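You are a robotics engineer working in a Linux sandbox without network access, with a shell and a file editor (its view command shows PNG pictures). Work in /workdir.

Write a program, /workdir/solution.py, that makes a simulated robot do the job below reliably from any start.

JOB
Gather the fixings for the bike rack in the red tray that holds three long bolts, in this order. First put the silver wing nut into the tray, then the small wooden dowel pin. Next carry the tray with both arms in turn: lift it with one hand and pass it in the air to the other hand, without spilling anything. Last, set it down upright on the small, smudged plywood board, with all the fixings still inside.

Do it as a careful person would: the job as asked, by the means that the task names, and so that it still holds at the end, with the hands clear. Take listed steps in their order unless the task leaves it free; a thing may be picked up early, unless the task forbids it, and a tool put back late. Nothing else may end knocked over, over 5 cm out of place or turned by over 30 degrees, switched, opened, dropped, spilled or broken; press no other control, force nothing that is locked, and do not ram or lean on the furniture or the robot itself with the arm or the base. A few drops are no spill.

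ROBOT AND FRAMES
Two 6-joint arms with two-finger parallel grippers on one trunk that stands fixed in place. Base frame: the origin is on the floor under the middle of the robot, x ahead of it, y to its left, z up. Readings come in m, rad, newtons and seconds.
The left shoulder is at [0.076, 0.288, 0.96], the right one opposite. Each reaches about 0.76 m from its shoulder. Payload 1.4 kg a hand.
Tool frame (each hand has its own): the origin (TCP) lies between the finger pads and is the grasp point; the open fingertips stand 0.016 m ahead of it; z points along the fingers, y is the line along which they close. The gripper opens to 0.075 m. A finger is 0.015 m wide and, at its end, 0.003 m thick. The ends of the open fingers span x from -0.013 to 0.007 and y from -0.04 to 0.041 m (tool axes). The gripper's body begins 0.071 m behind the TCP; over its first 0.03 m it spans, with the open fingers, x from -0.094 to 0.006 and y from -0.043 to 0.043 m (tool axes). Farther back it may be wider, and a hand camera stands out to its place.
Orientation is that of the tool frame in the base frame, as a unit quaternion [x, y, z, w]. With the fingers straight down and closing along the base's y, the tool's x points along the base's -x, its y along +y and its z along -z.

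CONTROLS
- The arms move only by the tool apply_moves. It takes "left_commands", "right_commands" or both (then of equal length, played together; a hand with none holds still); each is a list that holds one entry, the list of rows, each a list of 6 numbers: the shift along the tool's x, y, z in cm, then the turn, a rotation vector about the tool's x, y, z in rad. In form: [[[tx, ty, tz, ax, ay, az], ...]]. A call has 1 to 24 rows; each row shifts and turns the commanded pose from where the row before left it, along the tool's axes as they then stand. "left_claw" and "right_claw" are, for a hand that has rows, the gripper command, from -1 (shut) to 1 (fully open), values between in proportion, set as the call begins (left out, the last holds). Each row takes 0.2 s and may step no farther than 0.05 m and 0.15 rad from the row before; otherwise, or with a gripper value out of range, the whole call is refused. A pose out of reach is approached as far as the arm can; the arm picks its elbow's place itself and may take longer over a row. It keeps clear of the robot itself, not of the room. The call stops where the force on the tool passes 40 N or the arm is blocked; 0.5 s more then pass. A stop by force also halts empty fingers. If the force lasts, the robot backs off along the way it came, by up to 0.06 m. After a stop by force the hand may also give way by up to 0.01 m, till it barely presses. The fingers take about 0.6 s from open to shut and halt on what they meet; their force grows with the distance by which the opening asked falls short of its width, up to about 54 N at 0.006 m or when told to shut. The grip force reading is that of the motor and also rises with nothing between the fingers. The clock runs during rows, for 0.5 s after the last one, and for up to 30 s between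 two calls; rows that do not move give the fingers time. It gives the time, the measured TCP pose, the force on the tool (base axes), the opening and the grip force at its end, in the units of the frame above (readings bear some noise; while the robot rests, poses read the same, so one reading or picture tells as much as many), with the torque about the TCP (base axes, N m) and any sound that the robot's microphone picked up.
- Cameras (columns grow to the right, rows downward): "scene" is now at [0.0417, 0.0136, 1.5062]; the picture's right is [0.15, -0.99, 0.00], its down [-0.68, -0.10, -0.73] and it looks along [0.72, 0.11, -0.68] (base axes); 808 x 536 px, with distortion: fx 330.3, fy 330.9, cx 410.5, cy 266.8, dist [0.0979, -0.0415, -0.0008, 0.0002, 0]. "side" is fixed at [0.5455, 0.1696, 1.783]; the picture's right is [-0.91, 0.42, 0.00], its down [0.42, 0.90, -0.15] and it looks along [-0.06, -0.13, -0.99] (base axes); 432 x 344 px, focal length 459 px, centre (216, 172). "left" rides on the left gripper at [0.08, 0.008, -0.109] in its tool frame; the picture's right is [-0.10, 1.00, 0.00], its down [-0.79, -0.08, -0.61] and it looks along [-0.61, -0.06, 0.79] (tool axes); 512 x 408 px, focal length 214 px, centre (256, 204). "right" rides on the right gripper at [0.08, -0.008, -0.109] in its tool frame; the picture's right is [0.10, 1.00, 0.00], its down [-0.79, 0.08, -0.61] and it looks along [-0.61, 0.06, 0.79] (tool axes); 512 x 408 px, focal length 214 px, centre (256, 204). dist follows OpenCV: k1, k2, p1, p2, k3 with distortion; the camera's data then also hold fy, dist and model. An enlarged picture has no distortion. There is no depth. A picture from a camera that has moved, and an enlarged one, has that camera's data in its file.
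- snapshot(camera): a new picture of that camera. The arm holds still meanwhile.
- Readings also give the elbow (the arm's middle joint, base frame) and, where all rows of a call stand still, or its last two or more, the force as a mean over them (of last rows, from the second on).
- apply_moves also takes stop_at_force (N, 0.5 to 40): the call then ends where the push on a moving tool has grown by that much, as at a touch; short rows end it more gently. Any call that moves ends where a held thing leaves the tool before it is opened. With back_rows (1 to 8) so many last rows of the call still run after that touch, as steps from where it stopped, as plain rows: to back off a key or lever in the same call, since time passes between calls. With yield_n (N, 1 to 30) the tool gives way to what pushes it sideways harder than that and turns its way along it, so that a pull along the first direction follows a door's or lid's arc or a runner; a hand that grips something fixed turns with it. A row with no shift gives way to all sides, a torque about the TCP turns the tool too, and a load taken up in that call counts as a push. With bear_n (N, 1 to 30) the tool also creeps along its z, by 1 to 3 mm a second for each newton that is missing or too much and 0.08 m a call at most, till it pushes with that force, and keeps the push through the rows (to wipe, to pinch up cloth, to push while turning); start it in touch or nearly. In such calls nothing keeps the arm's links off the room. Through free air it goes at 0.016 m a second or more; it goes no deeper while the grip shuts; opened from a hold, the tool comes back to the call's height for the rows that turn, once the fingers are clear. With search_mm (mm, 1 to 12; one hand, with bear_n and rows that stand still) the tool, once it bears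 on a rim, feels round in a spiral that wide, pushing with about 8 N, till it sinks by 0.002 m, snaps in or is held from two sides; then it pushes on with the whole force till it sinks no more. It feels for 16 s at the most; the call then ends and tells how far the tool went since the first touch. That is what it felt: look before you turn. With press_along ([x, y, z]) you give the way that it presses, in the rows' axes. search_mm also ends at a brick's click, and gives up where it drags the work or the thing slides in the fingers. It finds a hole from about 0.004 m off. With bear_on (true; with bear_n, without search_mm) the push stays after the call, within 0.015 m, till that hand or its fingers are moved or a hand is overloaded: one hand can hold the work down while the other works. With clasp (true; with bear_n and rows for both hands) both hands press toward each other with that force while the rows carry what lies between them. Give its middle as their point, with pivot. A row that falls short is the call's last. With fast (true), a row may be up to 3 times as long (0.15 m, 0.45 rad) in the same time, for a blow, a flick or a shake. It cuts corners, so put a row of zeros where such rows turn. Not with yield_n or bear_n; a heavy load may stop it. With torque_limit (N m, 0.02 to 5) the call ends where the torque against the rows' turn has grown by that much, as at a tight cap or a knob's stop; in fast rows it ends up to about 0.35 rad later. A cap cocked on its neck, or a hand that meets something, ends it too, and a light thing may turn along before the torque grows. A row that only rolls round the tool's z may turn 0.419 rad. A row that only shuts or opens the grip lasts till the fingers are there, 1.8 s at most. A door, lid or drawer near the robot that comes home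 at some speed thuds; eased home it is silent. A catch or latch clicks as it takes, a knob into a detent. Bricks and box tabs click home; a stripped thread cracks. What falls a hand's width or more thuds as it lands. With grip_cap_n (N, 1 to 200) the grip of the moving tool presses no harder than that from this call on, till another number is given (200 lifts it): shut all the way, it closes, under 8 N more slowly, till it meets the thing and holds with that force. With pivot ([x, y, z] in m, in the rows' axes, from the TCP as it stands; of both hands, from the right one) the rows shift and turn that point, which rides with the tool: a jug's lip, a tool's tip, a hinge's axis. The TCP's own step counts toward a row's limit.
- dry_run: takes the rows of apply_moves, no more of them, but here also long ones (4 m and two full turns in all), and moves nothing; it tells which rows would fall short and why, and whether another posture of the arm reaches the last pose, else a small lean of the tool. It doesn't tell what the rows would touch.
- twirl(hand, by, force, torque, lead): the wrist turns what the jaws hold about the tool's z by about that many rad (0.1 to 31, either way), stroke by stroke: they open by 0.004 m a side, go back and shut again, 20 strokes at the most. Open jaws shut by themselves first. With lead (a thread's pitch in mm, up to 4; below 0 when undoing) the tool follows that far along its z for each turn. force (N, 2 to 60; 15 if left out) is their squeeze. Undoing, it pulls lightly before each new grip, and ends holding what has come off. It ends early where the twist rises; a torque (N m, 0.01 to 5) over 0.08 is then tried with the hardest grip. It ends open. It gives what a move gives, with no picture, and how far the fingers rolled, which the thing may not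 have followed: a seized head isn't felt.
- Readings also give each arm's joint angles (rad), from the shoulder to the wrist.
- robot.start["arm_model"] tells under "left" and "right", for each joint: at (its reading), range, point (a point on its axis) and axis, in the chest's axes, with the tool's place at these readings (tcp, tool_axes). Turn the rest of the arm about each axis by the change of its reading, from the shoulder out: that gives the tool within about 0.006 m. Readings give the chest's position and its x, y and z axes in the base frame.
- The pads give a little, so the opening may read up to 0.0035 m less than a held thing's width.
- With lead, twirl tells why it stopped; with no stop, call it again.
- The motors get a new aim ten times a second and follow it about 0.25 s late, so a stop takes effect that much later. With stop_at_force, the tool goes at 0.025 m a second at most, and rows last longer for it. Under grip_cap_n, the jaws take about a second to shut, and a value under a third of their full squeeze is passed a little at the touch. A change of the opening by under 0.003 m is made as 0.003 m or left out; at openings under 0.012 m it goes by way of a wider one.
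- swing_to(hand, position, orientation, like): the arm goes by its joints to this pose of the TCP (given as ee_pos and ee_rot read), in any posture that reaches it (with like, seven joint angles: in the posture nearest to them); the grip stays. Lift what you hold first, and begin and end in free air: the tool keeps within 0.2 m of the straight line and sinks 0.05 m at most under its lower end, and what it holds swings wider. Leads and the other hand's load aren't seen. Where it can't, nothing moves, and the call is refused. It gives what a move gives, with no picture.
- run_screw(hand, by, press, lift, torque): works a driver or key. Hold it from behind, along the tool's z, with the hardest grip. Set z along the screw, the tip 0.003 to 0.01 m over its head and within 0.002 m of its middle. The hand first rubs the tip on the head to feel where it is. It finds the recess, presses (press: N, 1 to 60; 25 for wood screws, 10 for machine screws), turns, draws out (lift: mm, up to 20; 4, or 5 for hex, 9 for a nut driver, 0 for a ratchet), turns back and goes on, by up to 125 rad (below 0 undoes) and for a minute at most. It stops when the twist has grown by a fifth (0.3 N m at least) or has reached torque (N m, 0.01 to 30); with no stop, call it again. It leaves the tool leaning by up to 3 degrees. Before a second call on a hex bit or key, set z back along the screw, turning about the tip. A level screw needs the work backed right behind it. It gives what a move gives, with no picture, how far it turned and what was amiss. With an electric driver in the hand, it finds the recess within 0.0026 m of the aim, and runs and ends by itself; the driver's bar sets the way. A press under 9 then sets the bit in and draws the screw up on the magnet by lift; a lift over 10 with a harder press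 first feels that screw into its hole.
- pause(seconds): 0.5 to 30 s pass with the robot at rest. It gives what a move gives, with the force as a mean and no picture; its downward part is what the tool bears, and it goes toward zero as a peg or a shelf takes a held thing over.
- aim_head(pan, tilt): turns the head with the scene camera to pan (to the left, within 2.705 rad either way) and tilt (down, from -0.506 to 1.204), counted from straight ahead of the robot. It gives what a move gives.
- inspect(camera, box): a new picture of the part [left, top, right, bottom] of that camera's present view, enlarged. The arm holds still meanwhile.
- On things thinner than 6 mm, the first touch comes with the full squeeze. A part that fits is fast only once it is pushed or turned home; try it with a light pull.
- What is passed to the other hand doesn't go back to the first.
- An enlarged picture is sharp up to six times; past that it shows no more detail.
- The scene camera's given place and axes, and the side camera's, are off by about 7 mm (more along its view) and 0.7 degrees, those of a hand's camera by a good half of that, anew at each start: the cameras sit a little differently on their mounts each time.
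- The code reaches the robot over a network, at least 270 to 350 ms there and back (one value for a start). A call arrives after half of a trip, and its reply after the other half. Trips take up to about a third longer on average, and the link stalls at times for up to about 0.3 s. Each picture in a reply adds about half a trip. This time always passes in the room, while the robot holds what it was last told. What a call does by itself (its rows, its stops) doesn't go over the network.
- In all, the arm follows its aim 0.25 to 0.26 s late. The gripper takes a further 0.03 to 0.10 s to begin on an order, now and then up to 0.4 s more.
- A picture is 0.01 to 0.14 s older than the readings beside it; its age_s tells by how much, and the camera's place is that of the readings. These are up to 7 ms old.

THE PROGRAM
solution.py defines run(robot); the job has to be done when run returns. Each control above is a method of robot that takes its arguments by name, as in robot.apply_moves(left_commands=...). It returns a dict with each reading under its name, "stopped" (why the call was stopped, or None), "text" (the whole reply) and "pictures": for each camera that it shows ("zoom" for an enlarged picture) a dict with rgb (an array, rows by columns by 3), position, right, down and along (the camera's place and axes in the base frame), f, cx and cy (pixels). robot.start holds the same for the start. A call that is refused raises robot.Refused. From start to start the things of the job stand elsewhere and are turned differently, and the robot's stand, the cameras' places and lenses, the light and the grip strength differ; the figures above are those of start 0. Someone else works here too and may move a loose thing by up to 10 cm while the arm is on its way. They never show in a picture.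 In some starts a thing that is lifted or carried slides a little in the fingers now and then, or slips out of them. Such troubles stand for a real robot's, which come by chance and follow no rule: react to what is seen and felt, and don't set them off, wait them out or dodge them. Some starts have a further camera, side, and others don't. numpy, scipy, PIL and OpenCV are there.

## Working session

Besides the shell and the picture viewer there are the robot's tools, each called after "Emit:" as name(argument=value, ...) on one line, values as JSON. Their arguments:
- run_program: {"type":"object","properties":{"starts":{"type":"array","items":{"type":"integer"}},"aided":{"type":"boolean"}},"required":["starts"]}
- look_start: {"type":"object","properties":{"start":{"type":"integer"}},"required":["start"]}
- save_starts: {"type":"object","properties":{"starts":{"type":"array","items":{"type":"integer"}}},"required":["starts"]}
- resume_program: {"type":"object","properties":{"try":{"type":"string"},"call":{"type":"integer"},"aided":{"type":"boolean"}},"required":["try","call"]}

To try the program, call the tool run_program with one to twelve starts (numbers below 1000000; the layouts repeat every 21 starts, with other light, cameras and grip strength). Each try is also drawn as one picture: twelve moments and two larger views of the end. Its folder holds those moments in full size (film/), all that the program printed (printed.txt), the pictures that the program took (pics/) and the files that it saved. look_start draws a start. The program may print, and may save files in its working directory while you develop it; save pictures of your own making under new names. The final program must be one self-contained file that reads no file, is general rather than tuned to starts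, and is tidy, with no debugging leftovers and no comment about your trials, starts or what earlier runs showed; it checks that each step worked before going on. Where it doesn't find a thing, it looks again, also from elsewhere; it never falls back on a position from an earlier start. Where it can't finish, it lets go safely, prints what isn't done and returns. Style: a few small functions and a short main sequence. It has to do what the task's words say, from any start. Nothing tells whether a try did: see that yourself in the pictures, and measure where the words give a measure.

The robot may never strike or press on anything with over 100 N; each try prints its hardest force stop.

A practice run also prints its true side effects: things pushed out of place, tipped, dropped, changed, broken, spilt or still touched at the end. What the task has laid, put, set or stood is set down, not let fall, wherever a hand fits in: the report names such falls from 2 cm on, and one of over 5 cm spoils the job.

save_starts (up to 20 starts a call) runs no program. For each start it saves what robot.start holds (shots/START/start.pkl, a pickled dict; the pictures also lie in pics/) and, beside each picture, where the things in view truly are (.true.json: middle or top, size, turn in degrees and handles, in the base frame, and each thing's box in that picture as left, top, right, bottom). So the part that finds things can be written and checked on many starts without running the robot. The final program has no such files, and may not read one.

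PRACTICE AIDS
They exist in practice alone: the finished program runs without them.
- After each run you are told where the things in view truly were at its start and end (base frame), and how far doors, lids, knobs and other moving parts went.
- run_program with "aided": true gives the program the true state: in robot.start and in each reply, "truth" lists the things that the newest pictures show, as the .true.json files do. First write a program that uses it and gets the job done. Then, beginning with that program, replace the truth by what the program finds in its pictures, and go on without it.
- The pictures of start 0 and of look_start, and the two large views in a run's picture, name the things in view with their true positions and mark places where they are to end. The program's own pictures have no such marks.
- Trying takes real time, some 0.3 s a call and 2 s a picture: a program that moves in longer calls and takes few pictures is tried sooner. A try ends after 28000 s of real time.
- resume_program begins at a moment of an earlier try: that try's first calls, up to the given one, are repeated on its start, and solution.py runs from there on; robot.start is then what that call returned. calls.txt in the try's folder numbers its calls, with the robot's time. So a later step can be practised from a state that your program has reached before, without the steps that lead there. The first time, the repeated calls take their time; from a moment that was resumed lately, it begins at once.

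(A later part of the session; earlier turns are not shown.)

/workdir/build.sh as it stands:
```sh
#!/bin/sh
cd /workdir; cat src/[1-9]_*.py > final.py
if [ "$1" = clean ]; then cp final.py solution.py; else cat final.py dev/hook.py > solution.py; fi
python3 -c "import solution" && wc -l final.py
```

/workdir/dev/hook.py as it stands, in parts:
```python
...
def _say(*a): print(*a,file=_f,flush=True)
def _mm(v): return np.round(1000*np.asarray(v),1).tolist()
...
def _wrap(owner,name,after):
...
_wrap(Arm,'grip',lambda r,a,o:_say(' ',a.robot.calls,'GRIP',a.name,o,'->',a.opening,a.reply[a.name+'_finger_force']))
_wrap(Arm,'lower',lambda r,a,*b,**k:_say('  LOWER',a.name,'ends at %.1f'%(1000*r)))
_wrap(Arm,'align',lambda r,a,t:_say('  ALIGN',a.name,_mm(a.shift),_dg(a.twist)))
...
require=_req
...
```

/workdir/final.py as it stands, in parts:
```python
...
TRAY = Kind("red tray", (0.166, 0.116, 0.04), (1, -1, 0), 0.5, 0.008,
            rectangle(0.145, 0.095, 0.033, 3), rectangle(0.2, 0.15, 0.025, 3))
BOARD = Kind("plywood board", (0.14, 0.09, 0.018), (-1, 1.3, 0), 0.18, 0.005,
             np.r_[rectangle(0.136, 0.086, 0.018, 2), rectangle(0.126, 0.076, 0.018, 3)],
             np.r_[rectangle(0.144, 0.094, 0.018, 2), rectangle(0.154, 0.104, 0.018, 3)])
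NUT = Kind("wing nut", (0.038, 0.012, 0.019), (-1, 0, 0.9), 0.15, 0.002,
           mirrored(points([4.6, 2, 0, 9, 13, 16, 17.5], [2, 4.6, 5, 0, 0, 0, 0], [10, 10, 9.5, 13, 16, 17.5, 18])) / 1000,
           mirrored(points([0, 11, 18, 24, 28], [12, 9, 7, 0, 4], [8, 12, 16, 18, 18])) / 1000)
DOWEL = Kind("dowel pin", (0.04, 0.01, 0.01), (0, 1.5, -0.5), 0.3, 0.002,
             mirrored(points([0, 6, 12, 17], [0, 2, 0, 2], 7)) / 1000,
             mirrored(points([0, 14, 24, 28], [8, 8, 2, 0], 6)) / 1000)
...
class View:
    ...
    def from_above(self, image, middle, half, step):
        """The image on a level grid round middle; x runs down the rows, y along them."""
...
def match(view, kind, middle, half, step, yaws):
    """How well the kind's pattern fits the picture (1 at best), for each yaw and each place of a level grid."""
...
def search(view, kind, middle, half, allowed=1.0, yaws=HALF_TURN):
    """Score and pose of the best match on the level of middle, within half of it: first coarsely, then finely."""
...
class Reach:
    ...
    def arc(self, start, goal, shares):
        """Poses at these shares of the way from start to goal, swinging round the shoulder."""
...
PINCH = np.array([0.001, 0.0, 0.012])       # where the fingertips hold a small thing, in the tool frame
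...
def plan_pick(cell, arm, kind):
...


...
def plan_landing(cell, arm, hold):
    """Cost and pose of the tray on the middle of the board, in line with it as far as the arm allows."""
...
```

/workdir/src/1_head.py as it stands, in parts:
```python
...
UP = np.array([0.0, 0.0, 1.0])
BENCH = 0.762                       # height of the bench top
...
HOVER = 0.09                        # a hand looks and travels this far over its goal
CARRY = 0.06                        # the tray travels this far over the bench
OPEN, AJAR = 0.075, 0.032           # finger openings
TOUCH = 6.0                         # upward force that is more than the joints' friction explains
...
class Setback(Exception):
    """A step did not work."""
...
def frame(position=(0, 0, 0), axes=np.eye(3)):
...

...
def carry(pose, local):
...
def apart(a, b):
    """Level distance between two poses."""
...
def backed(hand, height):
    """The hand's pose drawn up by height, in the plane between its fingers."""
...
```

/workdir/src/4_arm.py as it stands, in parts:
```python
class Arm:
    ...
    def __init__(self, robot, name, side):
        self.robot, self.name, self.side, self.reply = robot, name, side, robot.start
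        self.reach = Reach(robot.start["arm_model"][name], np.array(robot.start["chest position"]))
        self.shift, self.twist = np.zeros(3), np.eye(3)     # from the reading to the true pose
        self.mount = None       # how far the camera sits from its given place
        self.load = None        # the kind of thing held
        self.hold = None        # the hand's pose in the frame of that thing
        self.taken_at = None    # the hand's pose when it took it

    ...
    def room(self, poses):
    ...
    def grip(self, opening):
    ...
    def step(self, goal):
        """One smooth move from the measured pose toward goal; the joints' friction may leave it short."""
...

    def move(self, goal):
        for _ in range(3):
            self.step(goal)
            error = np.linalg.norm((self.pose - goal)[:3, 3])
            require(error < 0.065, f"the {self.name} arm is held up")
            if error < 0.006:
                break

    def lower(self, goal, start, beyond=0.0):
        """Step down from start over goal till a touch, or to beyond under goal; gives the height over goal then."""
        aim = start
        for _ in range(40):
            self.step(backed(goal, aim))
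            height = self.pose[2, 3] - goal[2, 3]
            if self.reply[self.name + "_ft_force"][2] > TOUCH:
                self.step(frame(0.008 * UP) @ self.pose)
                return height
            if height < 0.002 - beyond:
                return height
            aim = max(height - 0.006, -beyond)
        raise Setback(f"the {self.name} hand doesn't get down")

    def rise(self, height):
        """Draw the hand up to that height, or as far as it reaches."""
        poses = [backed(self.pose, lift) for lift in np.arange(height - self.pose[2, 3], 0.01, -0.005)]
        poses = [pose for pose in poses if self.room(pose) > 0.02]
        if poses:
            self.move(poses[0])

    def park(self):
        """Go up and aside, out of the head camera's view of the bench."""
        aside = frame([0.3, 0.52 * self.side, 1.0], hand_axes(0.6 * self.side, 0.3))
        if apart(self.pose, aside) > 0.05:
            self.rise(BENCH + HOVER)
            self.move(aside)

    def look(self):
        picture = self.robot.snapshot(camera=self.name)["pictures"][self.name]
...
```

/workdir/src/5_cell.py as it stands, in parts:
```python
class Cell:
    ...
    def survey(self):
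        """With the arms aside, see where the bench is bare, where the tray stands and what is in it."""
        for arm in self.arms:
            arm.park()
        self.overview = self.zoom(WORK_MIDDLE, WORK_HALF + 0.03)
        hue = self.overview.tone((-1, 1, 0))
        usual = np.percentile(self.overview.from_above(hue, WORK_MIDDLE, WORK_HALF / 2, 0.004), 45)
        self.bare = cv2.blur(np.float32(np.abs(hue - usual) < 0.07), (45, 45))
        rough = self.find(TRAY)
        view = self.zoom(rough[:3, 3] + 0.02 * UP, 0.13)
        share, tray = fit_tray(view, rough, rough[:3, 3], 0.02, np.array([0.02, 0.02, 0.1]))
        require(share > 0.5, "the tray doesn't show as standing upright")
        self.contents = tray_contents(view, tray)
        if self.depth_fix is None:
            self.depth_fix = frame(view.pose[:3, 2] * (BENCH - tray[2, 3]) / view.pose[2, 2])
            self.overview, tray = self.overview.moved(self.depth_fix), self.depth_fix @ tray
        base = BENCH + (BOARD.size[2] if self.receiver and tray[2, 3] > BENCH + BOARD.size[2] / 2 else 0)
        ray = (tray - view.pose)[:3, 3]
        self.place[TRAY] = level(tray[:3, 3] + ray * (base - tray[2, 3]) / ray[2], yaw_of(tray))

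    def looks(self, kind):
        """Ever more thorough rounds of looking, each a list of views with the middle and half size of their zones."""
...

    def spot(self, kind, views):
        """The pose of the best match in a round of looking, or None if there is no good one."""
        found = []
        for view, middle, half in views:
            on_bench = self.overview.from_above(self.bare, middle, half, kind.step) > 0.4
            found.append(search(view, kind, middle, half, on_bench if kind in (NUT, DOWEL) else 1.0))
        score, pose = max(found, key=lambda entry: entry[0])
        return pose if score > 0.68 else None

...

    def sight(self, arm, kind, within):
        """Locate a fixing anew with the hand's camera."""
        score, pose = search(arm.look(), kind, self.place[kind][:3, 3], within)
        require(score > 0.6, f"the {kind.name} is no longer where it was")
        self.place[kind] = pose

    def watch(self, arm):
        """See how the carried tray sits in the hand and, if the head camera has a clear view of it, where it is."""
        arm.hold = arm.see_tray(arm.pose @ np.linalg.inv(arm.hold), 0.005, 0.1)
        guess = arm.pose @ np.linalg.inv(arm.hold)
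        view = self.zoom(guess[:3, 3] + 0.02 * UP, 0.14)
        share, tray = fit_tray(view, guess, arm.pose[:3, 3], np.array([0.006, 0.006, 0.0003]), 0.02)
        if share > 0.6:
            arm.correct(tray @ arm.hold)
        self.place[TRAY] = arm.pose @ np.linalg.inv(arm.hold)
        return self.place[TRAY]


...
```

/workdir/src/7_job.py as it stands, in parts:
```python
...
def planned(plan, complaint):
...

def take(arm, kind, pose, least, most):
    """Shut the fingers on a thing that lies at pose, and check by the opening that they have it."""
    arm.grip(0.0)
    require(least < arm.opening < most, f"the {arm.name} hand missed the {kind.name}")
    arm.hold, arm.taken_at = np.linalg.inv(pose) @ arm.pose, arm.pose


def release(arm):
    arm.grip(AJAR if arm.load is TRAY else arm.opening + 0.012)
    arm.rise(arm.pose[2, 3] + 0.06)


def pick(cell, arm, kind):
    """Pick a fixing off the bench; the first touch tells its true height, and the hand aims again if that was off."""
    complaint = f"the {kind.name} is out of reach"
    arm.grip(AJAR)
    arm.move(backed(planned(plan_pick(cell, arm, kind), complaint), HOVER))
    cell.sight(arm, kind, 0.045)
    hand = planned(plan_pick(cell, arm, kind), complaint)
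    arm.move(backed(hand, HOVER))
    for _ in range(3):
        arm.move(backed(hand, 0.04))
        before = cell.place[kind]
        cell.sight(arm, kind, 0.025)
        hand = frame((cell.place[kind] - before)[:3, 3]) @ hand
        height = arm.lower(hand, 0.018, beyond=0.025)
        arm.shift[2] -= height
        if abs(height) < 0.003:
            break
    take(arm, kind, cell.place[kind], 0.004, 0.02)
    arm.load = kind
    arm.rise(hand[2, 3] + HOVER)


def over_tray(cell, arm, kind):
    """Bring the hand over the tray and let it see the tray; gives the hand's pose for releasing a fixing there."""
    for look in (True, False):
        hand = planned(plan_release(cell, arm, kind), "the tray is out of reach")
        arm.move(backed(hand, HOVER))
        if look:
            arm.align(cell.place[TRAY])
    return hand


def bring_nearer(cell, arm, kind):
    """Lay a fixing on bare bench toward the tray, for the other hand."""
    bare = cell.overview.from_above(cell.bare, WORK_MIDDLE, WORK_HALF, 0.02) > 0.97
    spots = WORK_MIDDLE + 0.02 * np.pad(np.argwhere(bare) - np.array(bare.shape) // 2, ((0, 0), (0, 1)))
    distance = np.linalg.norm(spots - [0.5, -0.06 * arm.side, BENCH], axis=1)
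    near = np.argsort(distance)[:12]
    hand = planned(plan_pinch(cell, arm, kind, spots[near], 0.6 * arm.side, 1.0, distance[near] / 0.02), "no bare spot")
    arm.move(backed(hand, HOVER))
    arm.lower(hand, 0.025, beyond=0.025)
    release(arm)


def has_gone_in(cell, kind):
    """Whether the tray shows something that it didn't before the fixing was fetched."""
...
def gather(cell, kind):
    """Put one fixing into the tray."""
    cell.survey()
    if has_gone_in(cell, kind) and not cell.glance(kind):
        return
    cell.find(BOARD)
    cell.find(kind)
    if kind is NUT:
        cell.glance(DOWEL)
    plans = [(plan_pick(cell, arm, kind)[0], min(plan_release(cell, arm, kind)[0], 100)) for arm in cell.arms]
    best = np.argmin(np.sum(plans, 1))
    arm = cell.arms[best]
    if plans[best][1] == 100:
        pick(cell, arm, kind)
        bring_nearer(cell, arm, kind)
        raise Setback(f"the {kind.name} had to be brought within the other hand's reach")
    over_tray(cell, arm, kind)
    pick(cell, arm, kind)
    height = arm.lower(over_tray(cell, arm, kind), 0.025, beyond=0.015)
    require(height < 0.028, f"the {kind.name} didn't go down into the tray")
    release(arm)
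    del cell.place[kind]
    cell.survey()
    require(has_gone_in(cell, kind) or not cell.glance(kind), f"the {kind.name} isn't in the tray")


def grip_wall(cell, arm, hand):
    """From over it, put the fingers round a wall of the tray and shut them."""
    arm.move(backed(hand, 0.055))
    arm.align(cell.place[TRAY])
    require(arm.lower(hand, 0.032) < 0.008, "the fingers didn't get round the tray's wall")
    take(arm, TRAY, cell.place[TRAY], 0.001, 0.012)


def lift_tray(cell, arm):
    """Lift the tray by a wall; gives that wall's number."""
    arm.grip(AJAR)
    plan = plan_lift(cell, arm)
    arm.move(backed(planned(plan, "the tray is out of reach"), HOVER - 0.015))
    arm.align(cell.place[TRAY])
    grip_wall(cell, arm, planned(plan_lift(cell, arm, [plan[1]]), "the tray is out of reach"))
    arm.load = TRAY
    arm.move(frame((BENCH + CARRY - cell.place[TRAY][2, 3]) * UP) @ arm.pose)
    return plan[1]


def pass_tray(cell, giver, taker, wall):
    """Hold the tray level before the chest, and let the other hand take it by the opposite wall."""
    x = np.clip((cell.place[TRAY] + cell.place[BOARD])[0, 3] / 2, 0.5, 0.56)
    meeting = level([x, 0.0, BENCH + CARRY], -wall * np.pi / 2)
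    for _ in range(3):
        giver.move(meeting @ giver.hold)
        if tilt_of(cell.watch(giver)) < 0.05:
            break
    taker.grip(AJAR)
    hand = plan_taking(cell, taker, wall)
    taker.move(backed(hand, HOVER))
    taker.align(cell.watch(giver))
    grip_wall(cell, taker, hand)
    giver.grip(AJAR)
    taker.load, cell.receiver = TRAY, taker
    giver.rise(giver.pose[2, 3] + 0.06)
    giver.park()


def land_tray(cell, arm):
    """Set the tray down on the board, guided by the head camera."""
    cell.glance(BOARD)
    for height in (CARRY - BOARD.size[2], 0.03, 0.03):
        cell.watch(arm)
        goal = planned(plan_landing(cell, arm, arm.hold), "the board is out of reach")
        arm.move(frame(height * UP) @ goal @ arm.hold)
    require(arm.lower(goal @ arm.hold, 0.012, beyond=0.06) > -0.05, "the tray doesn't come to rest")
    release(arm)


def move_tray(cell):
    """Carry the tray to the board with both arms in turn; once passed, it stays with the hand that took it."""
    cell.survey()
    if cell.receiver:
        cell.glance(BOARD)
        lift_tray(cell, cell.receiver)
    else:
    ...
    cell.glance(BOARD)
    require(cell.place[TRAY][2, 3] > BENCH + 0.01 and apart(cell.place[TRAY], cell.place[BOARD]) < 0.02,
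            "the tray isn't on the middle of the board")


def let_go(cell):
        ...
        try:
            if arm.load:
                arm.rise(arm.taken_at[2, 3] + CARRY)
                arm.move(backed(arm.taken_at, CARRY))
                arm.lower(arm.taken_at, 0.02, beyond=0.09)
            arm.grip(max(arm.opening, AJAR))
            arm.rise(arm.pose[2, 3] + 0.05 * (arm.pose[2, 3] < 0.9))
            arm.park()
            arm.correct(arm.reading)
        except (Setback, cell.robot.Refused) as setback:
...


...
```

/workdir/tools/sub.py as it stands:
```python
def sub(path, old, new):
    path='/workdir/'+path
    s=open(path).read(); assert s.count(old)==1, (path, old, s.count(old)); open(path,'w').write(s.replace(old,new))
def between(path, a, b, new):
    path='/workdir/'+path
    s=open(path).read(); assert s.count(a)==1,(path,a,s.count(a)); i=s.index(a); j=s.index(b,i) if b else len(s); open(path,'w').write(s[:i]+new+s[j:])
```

View /tmp/m.png

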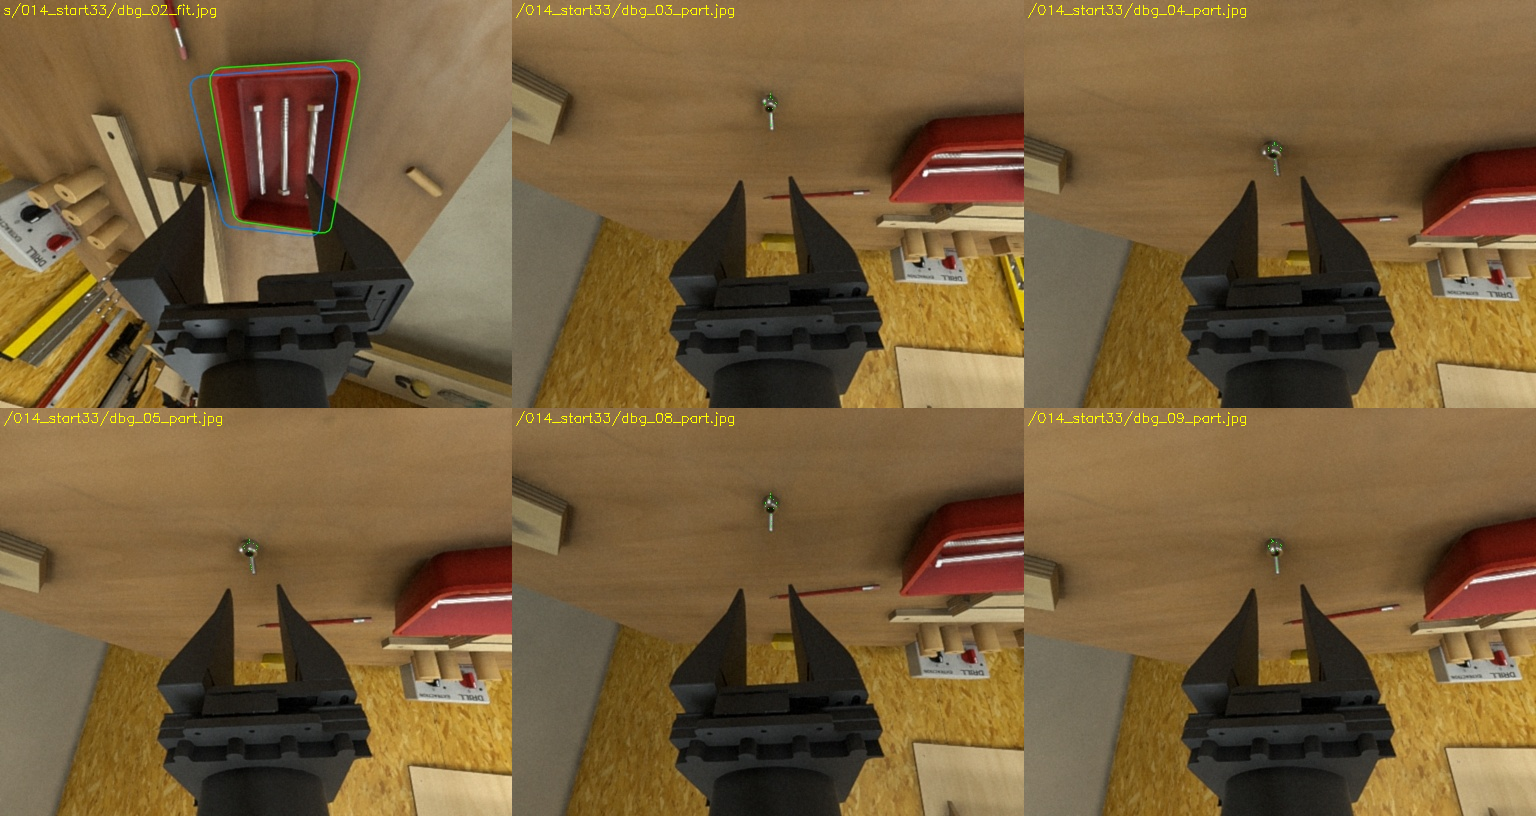

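```bash
cd /workdir; grep -h GONE_IN runs/01[234]*/trace.txt | awk '{print $2,$4,$5}' | sort | awk '{a[$1" "$2]=a[$1" "$2]" "$3} END{for(k in a)print k,a[k]}' | cut -c1-250; cd tools; python3 - <<'EOF'
from sub import *
between('src/4_arm.py','    def move(self, goal):','    def park(','''    def move(self, goal):
        """Go to goal through free air; with the tray in stages, so that it keeps its height."""
        if self.load is TRAY:
            stages = int(apart(self.pose, goal) / 0.04) + 1
            for pose in self.reach.arc(self.pose, goal, np.arange(stages + 1) / stages)[1:-1]:
                self.step(pose)
        for _ in range(3):
            self.step(goal)
            error = np.linalg.norm((self.pose - goal)[:3, 3])
            require(error < 0.065, f"the {self.name} arm is held up")
            if error < 0.006:
                break

    def creep(self, goal, height):
        """Go up or down in small steps to that height over goal, or down till a touch; gives the height reached."""
        now = self.pose[2, 3] - goal[2, 3]
        way = np.sign(height - now)
        for _ in range(50):
            if way * (height - now) < 0.002:
                return now
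            self.step(backed(goal, now + np.clip(height - now, -0.006, 0.006)))
            now = self.pose[2, 3] - goal[2, 3]
            if way < 0 and self.reply[self.name + "_ft_force"][2] > TOUCH:
                self.step(frame(0.008 * UP) @ self.pose)
                return now
        raise Setback(f"the {self.name} arm is held up")

    def rise(self, height, gently=0.0):
        """Draw the hand up to that height, or as far as it reaches; the first part gently."""
        start = self.pose
        lifts = [lift for lift in np.arange(0, height - start[2, 3], 0.005) if self.room(backed(start, lift)) > 0.02]
        if len(lifts) > 2:
            self.creep(start, min(gently, lifts[-1]))
            if lifts[-1] > gently:
                self.move(backed(start, lifts[-1]))

''')
sub('src/4_arm.py','''self.taken_at = None    # the hand's pose when it took it''','''self.refuge = None      # the hand's pose for putting that thing down if need be''')
sub('src/5_cell.py','''        base = BENCH + (BOARD.size[2] if self.receiver and tray[2, 3] > BENCH + BOARD.size[2] / 2 else 0)
''','''        base = BENCH + (BOARD.size[2] if self.receiver and apart(tray, self.place[BOARD]) < 0.07 else 0)
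''')
between('src/5_cell.py','    def spot(self, kind, views):','    def sight(','''    def spot(self, kind, views, least=0.68):
        """Note the best match in a round of looking if it is good enough; tells whether it is."""
        found = []
        for view, middle, half in views:
            on_bench = self.overview.from_above(self.bare, middle, half, kind.step) > 0.4
            found.append(search(view, kind, middle, half, on_bench if kind in (NUT, DOWEL) else 1.0))
        score, pose = max(found, key=lambda entry: entry[0])
        if score > least:
            self.place[kind] = pose
        return score > least

    def find(self, kind):
        require(any(self.spot(kind, views) for views in self.looks(kind)), f"the {kind.name} is nowhere to be seen")
        return self.place[kind]

    def glance(self, kind, least=0.68):
        """One look for a thing that may be hidden or gone; tells whether it was seen."""
        return self.spot(kind, next(self.looks(kind)), least)

''')
between('src/5_cell.py','    def sight(','    def watch(','''    def sight(self, arm, kind, within):
        """Locate a fixing anew with the hand's camera; gives the shift from where it was thought to be."""
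        before = self.place[kind][:3, 3]
        score, self.place[kind] = search(arm.look(), kind, before, within)
        require(score > 0.6, f"the {kind.name} is no longer where it was")
        return self.place[kind][:3, 3] - before

''')
between('src/7_job.py','def take(','def over_tray','''def take(arm, kind, pose, least, most):
    """Shut the fingers on a thing that lies at pose, and check by the opening that they have it."""
    arm.grip(0.0)
    require(least < arm.opening < most, f"the {arm.name} hand missed the {kind.name}")
    arm.hold, arm.refuge = np.linalg.inv(pose) @ arm.pose, arm.pose


def release(arm):
    arm.grip(AJAR if arm.load is TRAY else arm.opening + 0.012)
    arm.rise(arm.pose[2, 3] + 0.06, gently=0.03)


def pick(cell, arm, kind):
    """Pick a fixing off the bench; with its fingertips down on the bench, the hand checks its aim once more."""
    complaint = f"the {kind.name} is out of reach"
    arm.grip(AJAR)
    arm.move(backed(planned(plan_pick(cell, arm, kind), complaint), HOVER))
    cell.sight(arm, kind, 0.045)
    hand = planned(plan_pick(cell, arm, kind), complaint)
    arm.move(backed(hand, HOVER))
    arm.move(backed(hand, 0.04))
    hand = frame(cell.sight(arm, kind, 0.025)) @ hand
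    for _ in range(3):
        arm.shift[2] -= arm.creep(hand, -0.025)
        hand = frame(cell.sight(arm, kind, 0.02)) @ hand
        if apart(hand, arm.pose) < 0.006:
            break
        arm.creep(hand, 0.006)
    take(arm, kind, cell.place[kind], 0.004, 0.02)
    arm.load = kind
    arm.rise(hand[2, 3] + HOVER, gently=0.012)


def put_down(arm, hand, over, beyond):
    """From over the hand's pose, lower what it holds till it rests, at most beyond under that pose, and let go."""
    arm.move(backed(hand, over))
    height = arm.creep(hand, -beyond)
    require(0.003 - beyond < height < over - 0.008, f"the {arm.load.name} doesn't come to rest where it should")
    release(arm)


''')
sub('src/7_job.py','''    arm.lower(hand, 0.025, beyond=0.025)
    release(arm)
''','''    put_down(arm, hand, 0.04, 0.025)
''')
sub('src/7_job.py','''    height = arm.lower(over_tray(cell, arm, kind), 0.025, beyond=0.015)
    require(height < 0.028, f"the {kind.name} didn't go down into the tray")
    release(arm)
    del cell.place[kind]
    cell.survey()
    require(has_gone_in(cell, kind) or not cell.glance(kind), f"the {kind.name} isn't in the tray")
''','''    put_down(arm, over_tray(cell, arm, kind), 0.045, 0.02)
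    del cell.place[kind]
    cell.survey()
    require(not cell.glance(kind, 0.8 if has_gone_in(cell, kind) else 0.68), f"the {kind.name} isn't in the tray")
''')
sub('src/7_job.py','''    require(arm.lower(hand, 0.032) < 0.008, "the fingers didn't get round the tray's wall")
    take(arm, TRAY, cell.place[TRAY], 0.001, 0.012)
''','''    arm.move(backed(hand, 0.04))
    require(arm.creep(hand, 0.0) < 0.008, "the fingers didn't get round the tray's wall")
    take(arm, TRAY, cell.place[TRAY], 0.001, 0.006)
''')
sub('src/7_job.py','''    arm.move(frame((BENCH + CARRY - cell.place[TRAY][2, 3]) * UP) @ arm.pose)
''','''    arm.rise(arm.pose[2, 3] + BENCH + CARRY - cell.place[TRAY][2, 3], gently=0.02)
''')
sub('src/7_job.py','''    giver.grip(AJAR)
    taker.load, cell.receiver = TRAY, taker
    giver.rise(giver.pose[2, 3] + 0.06)
    giver.park()
''','''    taker.load, cell.receiver = TRAY, taker
    taker.refuge = plan_landing(cell, taker, taker.hold)[1] @ taker.hold
    release(giver)
    giver.park()
''')
between('src/7_job.py','    for height in (CARRY - BOARD','def move_tray','''    for _ in range(2):
        cell.watch(arm)
        arm.refuge = planned(plan_landing(cell, arm, arm.hold), "the board is out of reach") @ arm.hold
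        arm.move(backed(arm.refuge, CARRY - BOARD.size[2]))
    put_down(arm, arm.refuge, 0.03, 0.04)


''')
sub('src/7_job.py','''    require(cell.place[TRAY][2, 3] > BENCH + 0.01 and apart(cell.place[TRAY], cell.place[BOARD]) < 0.02,
            "the tray isn't on the middle of the board")
''','''    require(apart(cell.place[TRAY], cell.place[BOARD]) < 0.02, "the tray isn't on the middle of the board")
''')
between('src/7_job.py','            if arm.load:\n','            arm.park()\n            arm.correct','''            if arm.load:
                arm.rise(arm.refuge[2, 3] + CARRY)
                arm.move(backed(arm.refuge, CARRY))
                arm.creep(arm.refuge, -0.04)
            arm.grip(max(arm.opening, AJAR))
            if arm.pose[2, 3] < BENCH + 1.5 * HOVER:
                arm.rise(arm.pose[2, 3] + 0.05, gently=0.03)
''')
sub('dev/hook.py',"""_wrap(Arm,'lower',lambda r,a,*b,**k:_say('  LOWER',a.name,'ends at %.1f'%(1000*r)))""","""_wrap(Arm,'creep',lambda r,a,g,h:_say('  CREEP',a.name,'to %.0f ends at %.1f'%(1000*h,1000*r)))
_wrap(Cell,'sight',lambda r,c,a,k,w:_say('  SIGHT',k.name,w,'shift',_mm(r),'in hand',_mm(carry(np.linalg.inv(a.pose),c.place[k][None,:3,3]+0.005*UP)[0]-PINCH)))""")
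EOF
cd ..; ./build.sh
cat > tools/res.py <<'EOF'
"""One line per run from the trace's truth lines."""
import sys,glob,re,numpy as np
for d in sorted(glob.glob('runs/%s*'%sys.argv[1]),key=lambda s:(s.split('_')[0],int(s.split('start')[1].split('_')[0]))):
    T={}; first={}; sb=[]; end=''
    for l in open(d+'/trace.txt'):
        m=re.match(r'\s+TRUTH (.*) (\[.*\]) (\S+) (\S+)',l)
        if m: T[m[1]]=(np.array(eval(m[2])),float(m[3]),float(m[4])); first.setdefault(m[1],T[m[1]])
        if l.startswith('!!'): sb.append(l[11:].strip())
        if l.startswith('END'): end=l.strip()
    try:
        t,b=T['bolt tray'],T['rough plywood blank']
        print(d[5:],'off',np.round(1000*(t[0]-b[0])).astype(int),'askew %.0f'%((t[1]-b[1]+90)%180-90),'tilt',t[2],'board moved %.0f'%(1000*np.linalg.norm(b[0]-first['rough plywood blank'][0])),end[4:],sb)
    except KeyError: print(d,end,sb)
EOF
```

```text
dowel True  1068 1091 1108 1351 1496 1521 1584 228 228 233 255 259 316 328 442 474 595 615 700 956 972
wing True  123 1285 146 150 159 166 169 170 173 245 294 364 393 443 482 485 549 682 734 934 942 976
wing False  0 0 0 0 0 0 0 0 0 0 0 0 0 0 0 0 0 0 0 0 0 0 0 0 0 0 0 0 0 0
dowel False  0 0 0 0 0 0 0 0 0 0 0 0 0 0 0 0 0 0 0 0 0 0 0 0 0 0 0 0
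868 final.py
```

Emit:
run_program(starts=[24,33,38,39,41,42,43,45,46,47], aided=true)

```text
start 24: the program ran to its end; ended at 699 s after 579 calls; force stops 0; side effects: none; picture: runs/015_start24/film.png
truly, at the start (base frame, m): wing nut middle [0.545, -0.044, 0.772], turned -48.0 degrees; bolt tray middle [0.629, 0.117, 0.782], turned -95.0 degrees; dowel pin middle [0.459, -0.017, 0.767], turned -15.0 degrees; rough plywood blank middle [0.509, -0.27, 0.771], turned -71.0 degrees; long bolt middle [0.601, 0.117, 0.773], turned -95.0 degrees; long bolt middle [0.629, 0.119, 0.773], turned 85.0 degrees
truly, at the end (base frame, m): wing nut middle [0.609, 0.148, 0.777], turned 17.0 degrees; bolt tray middle [0.624, 0.119, 0.782], turned -92.0 degrees; dowel pin middle [0.459, -0.016, 0.767], turned -18.0 degrees; rough plywood blank middle [0.509, -0.27, 0.771], turned -71.0 degrees
truly, parts that move: bench cupboard door turns from 0 (shut) to 105 (open) degrees: 0 at the start, 0 to 0 on the way, 0 at the end; top bench drawer slides from 0 (shut) to 400 (open) mm: 0 at the start, 0 to 0 on the way, 0 at the end
Setback: the wing nut is no longer where it was
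Setback: the left hand missed the wing nut
Setback: the left hand missed the wing nut
Setback: the dowel pin is no longer where it was
Setback: the dowel pin is no longer where it was
Setback: the dowel pin is no longer where it was
Setback: the dowel pin is no longer where it was
Setback: the dowel pin is no longer where it was
Not done: dowel pin in the tray; tray passed over and set on the board

start 33: the program ran to its end; ended at 450 s after 357 calls; force stops 0; side effects: none; picture: runs/015_start33/film.png
truly, at the start (base frame, m): wing nut middle [0.543, -0.012, 0.772], turned 8.0 degrees; bolt tray middle [0.605, 0.214, 0.782], turned 95.0 degrees; dowel pin middle [0.465, 0.225, 0.767], turned -31.0 degrees; rough plywood blank middle [0.5, -0.274, 0.771], turned -143.0 degrees; long bolt middle [0.577, 0.214, 0.773], turned 96.0 degrees; long bolt middle [0.605, 0.212, 0.773], turned -84.0 degrees; long bolt middle [0.633, 0.219, 0.773], turned 96.0 degrees
truly, at the end (base frame, m): wing nut middle [0.553, 0.002, 0.772], turned -17.0 degrees; bolt tray middle [0.605, 0.214, 0.782], turned 95.0 degrees; dowel pin middle [0.465, 0.225, 0.767], turned -31.0 degrees; rough plywood blank middle [0.5, -0.274, 0.771], turned -143.0 degrees
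truly, parts that move: bench cupboard door turns from 0 (shut) to 105 (open) degrees: 0 at the start, 0 to 0 on the way, 0 at the end; top bench drawer slides from 0 (shut) to 400 (open) mm: 0 at the start, 0 to 0 on the way, 0 at the end
Setback: the left hand missed the wing nut
Setback: the left hand missed the wing nut
Setback: the left hand missed the wing nut
Setback: the left hand missed the wing nut
Setback: the left hand missed the wing nut
Not done: wing nut in the tray; dowel pin in the tray; tray passed over and set on the board

start 38: the program ran to its end; ended at 316 s after 261 calls; force stops 0; side effects: none; picture: runs/015_start38/film.png
truly, at the start (base frame, m): wing nut middle [0.517, 0.092, 0.772], turned -70.0 degrees; bolt tray middle [0.664, 0.182, 0.782], turned -96.0 degrees; dowel pin middle [0.511, 0.21, 0.767], turned 1.0 degrees; rough plywood blank middle [0.658, -0.207, 0.771], turned 43.0 degrees; long bolt middle [0.636, 0.182, 0.773], turned -96.0 degrees; long bolt middle [0.664, 0.184, 0.773], turned 84.0 degrees
truly, at the end (base frame, m): wing nut middle [0.669, -0.187, 0.793], turned -55.0 degrees; bolt tray middle [0.662, -0.208, 0.8], turned -138.0 degrees; dowel pin middle [0.651, -0.219, 0.794], turned -54.0 degrees; rough plywood blank middle [0.658, -0.207, 0.771], turned 43.0 degrees
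truly, parts that move: bench cupboard door turns from 0 (shut) to 105 (open) degrees: 0 at the start, 0 to 0 on the way, 0 at the end; top bench drawer slides from 0 (shut) to 400 (open) mm: 0 at the start, 0 to 0 on the way, 0 at the end
Done.

start 39: the program ran to its end; ended at 484 s after 372 calls; force stops 0; side effects: none; picture: runs/015_start39/film.png
truly, at the start (base frame, m): wing nut middle [0.485, -0.04, 0.772], turned -93.0 degrees; bolt tray middle [0.591, 0.16, 0.782], turned 121.0 degrees; dowel pin middle [0.439, 0.017, 0.767], turned -110.0 degrees; rough plywood blank middle [0.54, -0.323, 0.771], turned -30.0 degrees; long bolt middle [0.566, 0.148, 0.773], turned 121.0 degrees; long bolt middle [0.592, 0.158, 0.773], turned -59.0 degrees; long bolt middle [0.614, 0.176, 0.773], turned 121.0 degrees
truly, at the end (base frame, m): wing nut middle [0.559, -0.345, 0.793], turned 170.0 degrees; bolt tray middle [0.546, -0.323, 0.8], turned -10.0 degrees; dowel pin middle [0.589, -0.313, 0.798], turned 78.0 degrees; rough plywood blank middle [0.54, -0.323, 0.771], turned -30.0 degrees; long bolt middle [0.543, -0.36, 0.791], turned -18.0 degrees; long bolt middle [0.545, -0.32, 0.791], turned 171.0 degrees; long bolt middle [0.551, -0.296, 0.791], turned -13.0 degrees
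truly, parts that move: bench cupboard door turns from 0 (shut) to 105 (open) degrees: 0 at the start, 0 to 0 on the way, 0 at the end
Setback: the dowel pin is no longer where it was
Setback: the dowel pin is no longer where it was
Setback: the dowel pin is no longer where it was
Done.

start 41: the program ran to its end; ended at 332 s after 273 calls; force stops 0; side effects: none; picture: runs/015_start41/film.png
truly, at the start (base frame, m): wing nut middle [0.536, 0.082, 0.772], turned -27.0 degrees; bolt tray middle [0.448, 0.343, 0.782], turned 67.0 degrees; dowel pin middle [0.503, 0.177, 0.767], turned -147.0 degrees; rough plywood blank middle [0.425, -0.151, 0.771], turned -100.0 degrees; long bolt middle [0.423, 0.356, 0.773], turned 67.0 degrees; long bolt middle [0.447, 0.341, 0.773], turned -113.0 degrees; long bolt middle [0.475, 0.334, 0.773], turned 67.0 degrees
truly, at the end (base frame, m): wing nut middle [0.575, 0.037, 0.772], turned -31.0 degrees; bolt tray middle [0.448, 0.343, 0.782], turned 67.0 degrees; dowel pin middle [0.503, 0.177, 0.767], turned -147.0 degrees; rough plywood blank middle [0.425, -0.151, 0.771], turned -100.0 degrees; long bolt middle [0.423, 0.356, 0.773], turned 67.0 degrees; long bolt middle [0.447, 0.341, 0.773], turned -113.0 degrees; long bolt middle [0.475, 0.334, 0.773], turned 67.0 degrees; plywood strip middle [0.665, 0.612, 0.784], turned -90.0 degrees
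truly, parts that move: top bench drawer slides from 0 (shut) to 400 (open) mm: 0 at the start, 0 to 0 on the way, 0 at the end; bench cupboard door turns from 0 (shut) to 105 (open) degrees: 0 at the start, 0 to 0 on the way, 0 at the end
Setback: the wing nut is no longer where it was
Setback: the left hand missed the wing nut
Setback: the left hand missed the wing nut
Setback: the left hand missed the wing nut
Setback: the left hand missed the wing nut
Not done: wing nut in the tray; dowel pin in the tray; tray passed over and set on the board

start 42: the program ran to its end; ended at 376 s after 302 calls; force stops 0; side effects: none; picture: runs/015_start42/film.png
truly, at the start (base frame, m): wing nut middle [0.604, 0.082, 0.772], turned 129.0 degrees; bolt tray middle [0.587, 0.252, 0.782], turned -117.0 degrees; dowel pin middle [0.549, 0.029, 0.767], turned 102.0 degrees; rough plywood blank middle [0.628, -0.113, 0.771], turned -136.0 degrees; long bolt middle [0.561, 0.262, 0.773], turned -117.0 degrees; long bolt middle [0.588, 0.254, 0.773], turned 63.0 degrees; long bolt middle [0.611, 0.237, 0.773], turned -117.0 degrees
truly, at the end (base frame, m): wing nut middle [0.606, 0.083, 0.772], turned 164.0 degrees; bolt tray middle [0.587, 0.252, 0.782], turned -117.0 degrees; dowel pin middle [0.549, 0.029, 0.767], turned 102.0 degrees; rough plywood blank middle [0.628, -0.113, 0.771], turned -136.0 degrees; long bolt middle [0.561, 0.262, 0.773], turned -117.0 degrees
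truly, parts that move: bench cupboard door turns from 0 (shut) to 105 (open) degrees: 0 at the start, 0 to 0 on the way, 0 at the end; top bench drawer slides from 0 (shut) to 400 (open) mm: 0 at the start, 0 to 0 on the way, 0 at the end
Setback: the left hand missed the wing nut
Setback: the left hand missed the wing nut
Setback: the left hand missed the wing nut
Setback: the left hand missed the wing nut
Setback: the left hand missed the wing nut
Not done: wing nut in the tray; dowel pin in the tray; tray passed over and set on the board

start 43: the program ran to its end; ended at 394 s after 293 calls; force stops 0; side effects: none; picture: runs/015_start43/film.png
truly, at the start (base frame, m): wing nut middle [0.535, -0.02, 0.772], turned 59.0 degrees; bolt tray middle [0.56, 0.191, 0.782], turned 67.0 degrees; dowel pin middle [0.423, 0.243, 0.767], turned 57.0 degrees; rough plywood blank middle [0.594, -0.179, 0.771], turned -136.0 degrees; long bolt middle [0.535, 0.204, 0.773], turned 67.0 degrees; long bolt middle [0.559, 0.189, 0.773], turned -113.0 degrees; long bolt middle [0.587, 0.182, 0.773], turned 67.0 degrees
truly, at the end (base frame, m): wing nut middle [0.636, -0.038, 0.772], turned 96.0 degrees; bolt tray middle [0.56, 0.191, 0.782], turned 67.0 degrees; dowel pin middle [0.423, 0.243, 0.767], turned 57.0 degrees; rough plywood blank middle [0.594, -0.179, 0.771], turned -136.0 degrees; plywood strip middle [0.665, 0.583, 0.784], turned -90.0 degrees; plywood strip middle [0.665, 0.584, 0.769], turned -90.0 degrees
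truly, parts that move: bench cupboard door turns from 0 (shut) to 105 (open) degrees: 0 at the start, 0 to 0 on the way, 0 at the end
Setback: the wing nut is no longer where it was
Setback: the left hand missed the wing nut
Setback: the wing nut is no longer where it was
Setback: the wing nut is no longer where it was
Setback: the left hand missed the wing nut
Not done: wing nut in the tray; dowel pin in the tray; tray passed over and set on the board

start 45: the program ran to its end; ended at 423 s after 319 calls; force stops 0; side effects: none; picture: runs/015_start45/film.png
truly, at the start (base frame, m): wing nut middle [0.545, -0.044, 0.772], turned -48.0 degrees; bolt tray middle [0.629, 0.117, 0.782], turned -95.0 degrees; dowel pin middle [0.459, -0.017, 0.767], turned -15.0 degrees; rough plywood blank middle [0.509, -0.27, 0.771], turned -71.0 degrees; long bolt middle [0.601, 0.117, 0.773], turned -95.0 degrees; long bolt middle [0.629, 0.119, 0.773], turned 85.0 degrees; long bolt middle [0.657, 0.112, 0.773], turned -95.0 degrees
truly, at the end (base frame, m): wing nut middle [0.54, -0.06, 0.772], turned -29.0 degrees; bolt tray middle [0.629, 0.117, 0.782], turned -95.0 degrees; dowel pin middle [0.459, -0.017, 0.767], turned -15.0 degrees; rough plywood blank middle [0.509, -0.27, 0.771], turned -71.0 degrees
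truly, parts that move: bench cupboard door turns from 0 (shut) to 105 (open) degrees: 0 at the start, 0 to 0 on the way, 0 at the end; top bench drawer slides from 0 (shut) to 400 (open) mm: 0 at the start, 0 to 0 on the way, 0 at the end
Setback: the left hand missed the wing nut
Setback: the left hand missed the wing nut
Setback: the left hand missed the wing nut
Setback: the left hand missed the wing nut
Setback: the left hand missed the wing nut
Not done: wing nut in the tray; dowel pin in the tray; tray passed over and set on the board

start 46: the program ran to its end; ended at 437 s after 371 calls; force stops 0; side effects: none; picture: runs/015_start46/film.png
truly, at the start (base frame, m): wing nut middle [0.537, -0.03, 0.772], turned 125.0 degrees; bolt tray middle [0.583, 0.14, 0.782], turned 101.0 degrees; dowel pin middle [0.486, 0.16, 0.767], turned 62.0 degrees; rough plywood blank middle [0.496, -0.163, 0.771], turned -8.0 degrees; long bolt middle [0.555, 0.137, 0.773], turned 101.0 degrees; long bolt middle [0.583, 0.138, 0.773], turned -79.0 degrees; long bolt middle [0.61, 0.148, 0.773], turned 101.0 degrees
truly, at the end (base frame, m): wing nut middle [0.557, -0.022, 0.772], turned 122.0 degrees; bolt tray middle [0.583, 0.14, 0.782], turned 101.0 degrees; dowel pin middle [0.486, 0.16, 0.767], turned 62.0 degrees; rough plywood blank middle [0.496, -0.163, 0.771], turned -8.0 degrees
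truly, parts that move: bench cupboard door turns from 0 (shut) to 105 (open) degrees: 0 at the start, 0 to 0 on the way, 0 at the end; top bench drawer slides from 0 (shut) to 400 (open) mm: 0 at the start, 0 to 0 on the way, 0 at the end
Setback: the left hand missed the wing nut
Setback: the left hand missed the wing nut
Setback: the left hand missed the wing nut
Setback: the left hand missed the wing nut
Setback: the left hand missed the wing nut
Not done: wing nut in the tray; dowel pin in the tray; tray passed over and set on the board

start 47: the program ran to its end; ended at 366 s after 276 calls; force stops 0; side effects: none; picture: runs/015_start47/film.png
truly, at the start (base frame, m): wing nut middle [0.456, 0.103, 0.772], turned 95.0 degrees; bolt tray middle [0.597, 0.149, 0.782], turned -172.0 degrees; dowel pin middle [0.461, 0.305, 0.767], turned 133.0 degrees; rough plywood blank middle [0.583, -0.113, 0.771], turned -50.0 degrees; long bolt middle [0.591, 0.176, 0.773], turned -172.0 degrees; long bolt middle [0.599, 0.149, 0.773], turned 8.0 degrees; long bolt middle [0.599, 0.121, 0.773], turned -172.0 degrees
truly, at the end (base frame, m): wing nut middle [0.599, 0.163, 0.776], turned 109.0 degrees; bolt tray middle [0.597, 0.149, 0.782], turned -172.0 degrees; dowel pin middle [0.461, 0.305, 0.767], turned 133.0 degrees; rough plywood blank middle [0.583, -0.113, 0.771], turned -50.0 degrees
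truly, parts that move: bench cupboard door turns from 0 (shut) to 105 (open) degrees: 0 at the start, 0 to 0 on the way, 0 at the end; top bench drawer slides from 0 (shut) to 400 (open) mm: 0 at the start, 0 to 0 on the way, 0 at the end
Setback: the dowel pin is no longer where it was
Setback: the dowel pin is no longer where it was
Setback: the dowel pin is no longer where it was
Setback: the dowel pin is no longer where it was
Setback: the dowel pin is no longer where it was
Not done: dowel pin in the tray; tray passed over and set on the board
```

```bash
cd /workdir; for s in 33 42 47; do grep "SIGHT\|SEARCH #\|CREEP\|SETBACK" runs/015_start$s/trace.txt | head -14 | cut -c1-130; done; python3 - <<'EOF'
import re,cv2,numpy as np,glob
ims=[]
for s in (33,42,45,46,47,24,39,41):
    L=open(f'runs/015_start{s}/trace.txt').read().split('\n'); k=0; want='dowel' if s in(47,24,39) else 'wing'
    for i,l in enumerate(L):
        m=re.match(r'  SEARCH #(\d+) (\w+).* (\d\.\d\d) ',l)
        if m and m[2]==want and any('CREEP' in x for x in L[i-2:i]) and k<3:
            im=cv2.imread(f'runs/015_start{s}/dbg_{int(m[1]):02d}_part.jpg')[120:240,196:316]; im=cv2.resize(im,None,fx=2,fy=2,interpolation=cv2.INTER_CUBIC)
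            cv2.putText(im,f'{s} #{m[1]} {m[3]}',(2,12),0,.45,(0,255,255)); ims.append(im); k+=1
ims+= [ims[0]*0]*(-len(ims)%6)
cv2.imwrite('/tmp/m.png',np.vstack([np.hstack(ims[i:i+6]) for i in range(0,len(ims),6)]))
EOF
```

```text
  SEARCH #3 wing nut 0.92 [553.9, 1.7, 762.0] yaw -0
  SIGHT wing nut 0.045 shift [3.4, 8.5, 0.0] in hand [41.5, 8.6, 82.1]
  SEARCH #4 wing nut 0.95 [550.5, 0.3, 762.0] yaw 172
  SIGHT wing nut 0.025 shift [-3.4, -1.4, 0.0] in hand [21.7, -2.7, 32.2]
  CREEP left to -25 ends at 4.5
  SEARCH #5 wing nut 0.76 [537.6, 1.6, 762.0] yaw 172
  SIGHT wing nut 0.02 shift [-12.9, 1.3, 0.0] in hand [14.9, 2.6, -7.6]
  CREEP left to 6 ends at 5.4
  CREEP left to -25 ends at 0.0
  SEARCH #6 wing nut 0.91 [529.2, 2.3, 762.0] yaw -2
  SIGHT wing nut 0.02 shift [-8.4, 0.7, 0.0] in hand [8.3, 1.7, -3.8]
  CREEP left to 6 ends at 5.2
  CREEP left to -25 ends at 0.5
  SEARCH #7 wing nut 0.88 [526.3, 1.8, 762.0] yaw -1
  SEARCH #3 wing nut 0.95 [605.4, 85.3, 762.0] yaw 142
  SIGHT wing nut 0.045 shift [6.4, 7.2, 0.0] in hand [47.0, 8.9, 80.0]
  SEARCH #4 wing nut 0.98 [605.1, 91.6, 762.0] yaw 140
  SIGHT wing nut 0.025 shift [-0.3, 6.4, 0.0] in hand [27.2, 3.6, 36.6]
  CREEP left to -25 ends at 0.3
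  SEARCH #5 wing nut 0.77 [593.7, 100.4, 762.0] yaw 139
  SIGHT wing nut 0.02 shift [-11.4, 8.7, 0.0] in hand [12.5, 0.2, -6.6]
  CREEP left to 6 ends at 7.2
  CREEP left to -25 ends at -0.4
  SEARCH #6 wing nut 0.85 [592.4, 100.3, 762.0] yaw 134
  SIGHT wing nut 0.02 shift [-1.3, -0.1, 0.0] in hand [1.1, -0.4, 0.1]
!! SETBACK the left hand missed the wing nut
  CREEP left to 30 ends at 29.3
  CREEP left to 0 ends at 0.0
  SEARCH #3 wing nut 1.00 [460.7, 98.9, 762.0] yaw 95
  SIGHT wing nut 0.045 shift [0.5, -3.1, 0.0] in hand [-2.0, 1.0, 88.6]
  SEARCH #4 wing nut 1.00 [461.5, 100.8, 762.0] yaw 95
  SIGHT wing nut 0.025 shift [0.7, 2.0, 0.0] in hand [4.9, -2.3, 40.3]
  CREEP left to -25 ends at -0.4
  SEARCH #5 wing nut 1.00 [461.7, 101.1, 762.0] yaw 94
  SIGHT wing nut 0.02 shift [0.2, 0.2, 0.0] in hand [1.2, -1.4, -1.6]
  CREEP left to 12 ends at 13.2
  CREEP left to -20 ends at 3.0
  CREEP left to 30 ends at 31.1
  SEARCH #10 dowel pin 0.99 [467.0, 303.8, 762.0] yaw 131
  SIGHT dowel pin 0.045 shift [-5.3, -1.2, 0.0] in hand [8.9, -6.5, 87.6]
  SEARCH #11 dowel pin 0.98 [468.4, 302.4, 762.0] yaw 131
  SIGHT dowel pin 0.025 shift [1.4, -1.4, 0.0] in hand [-3.8, 2.2, 36.2]
```

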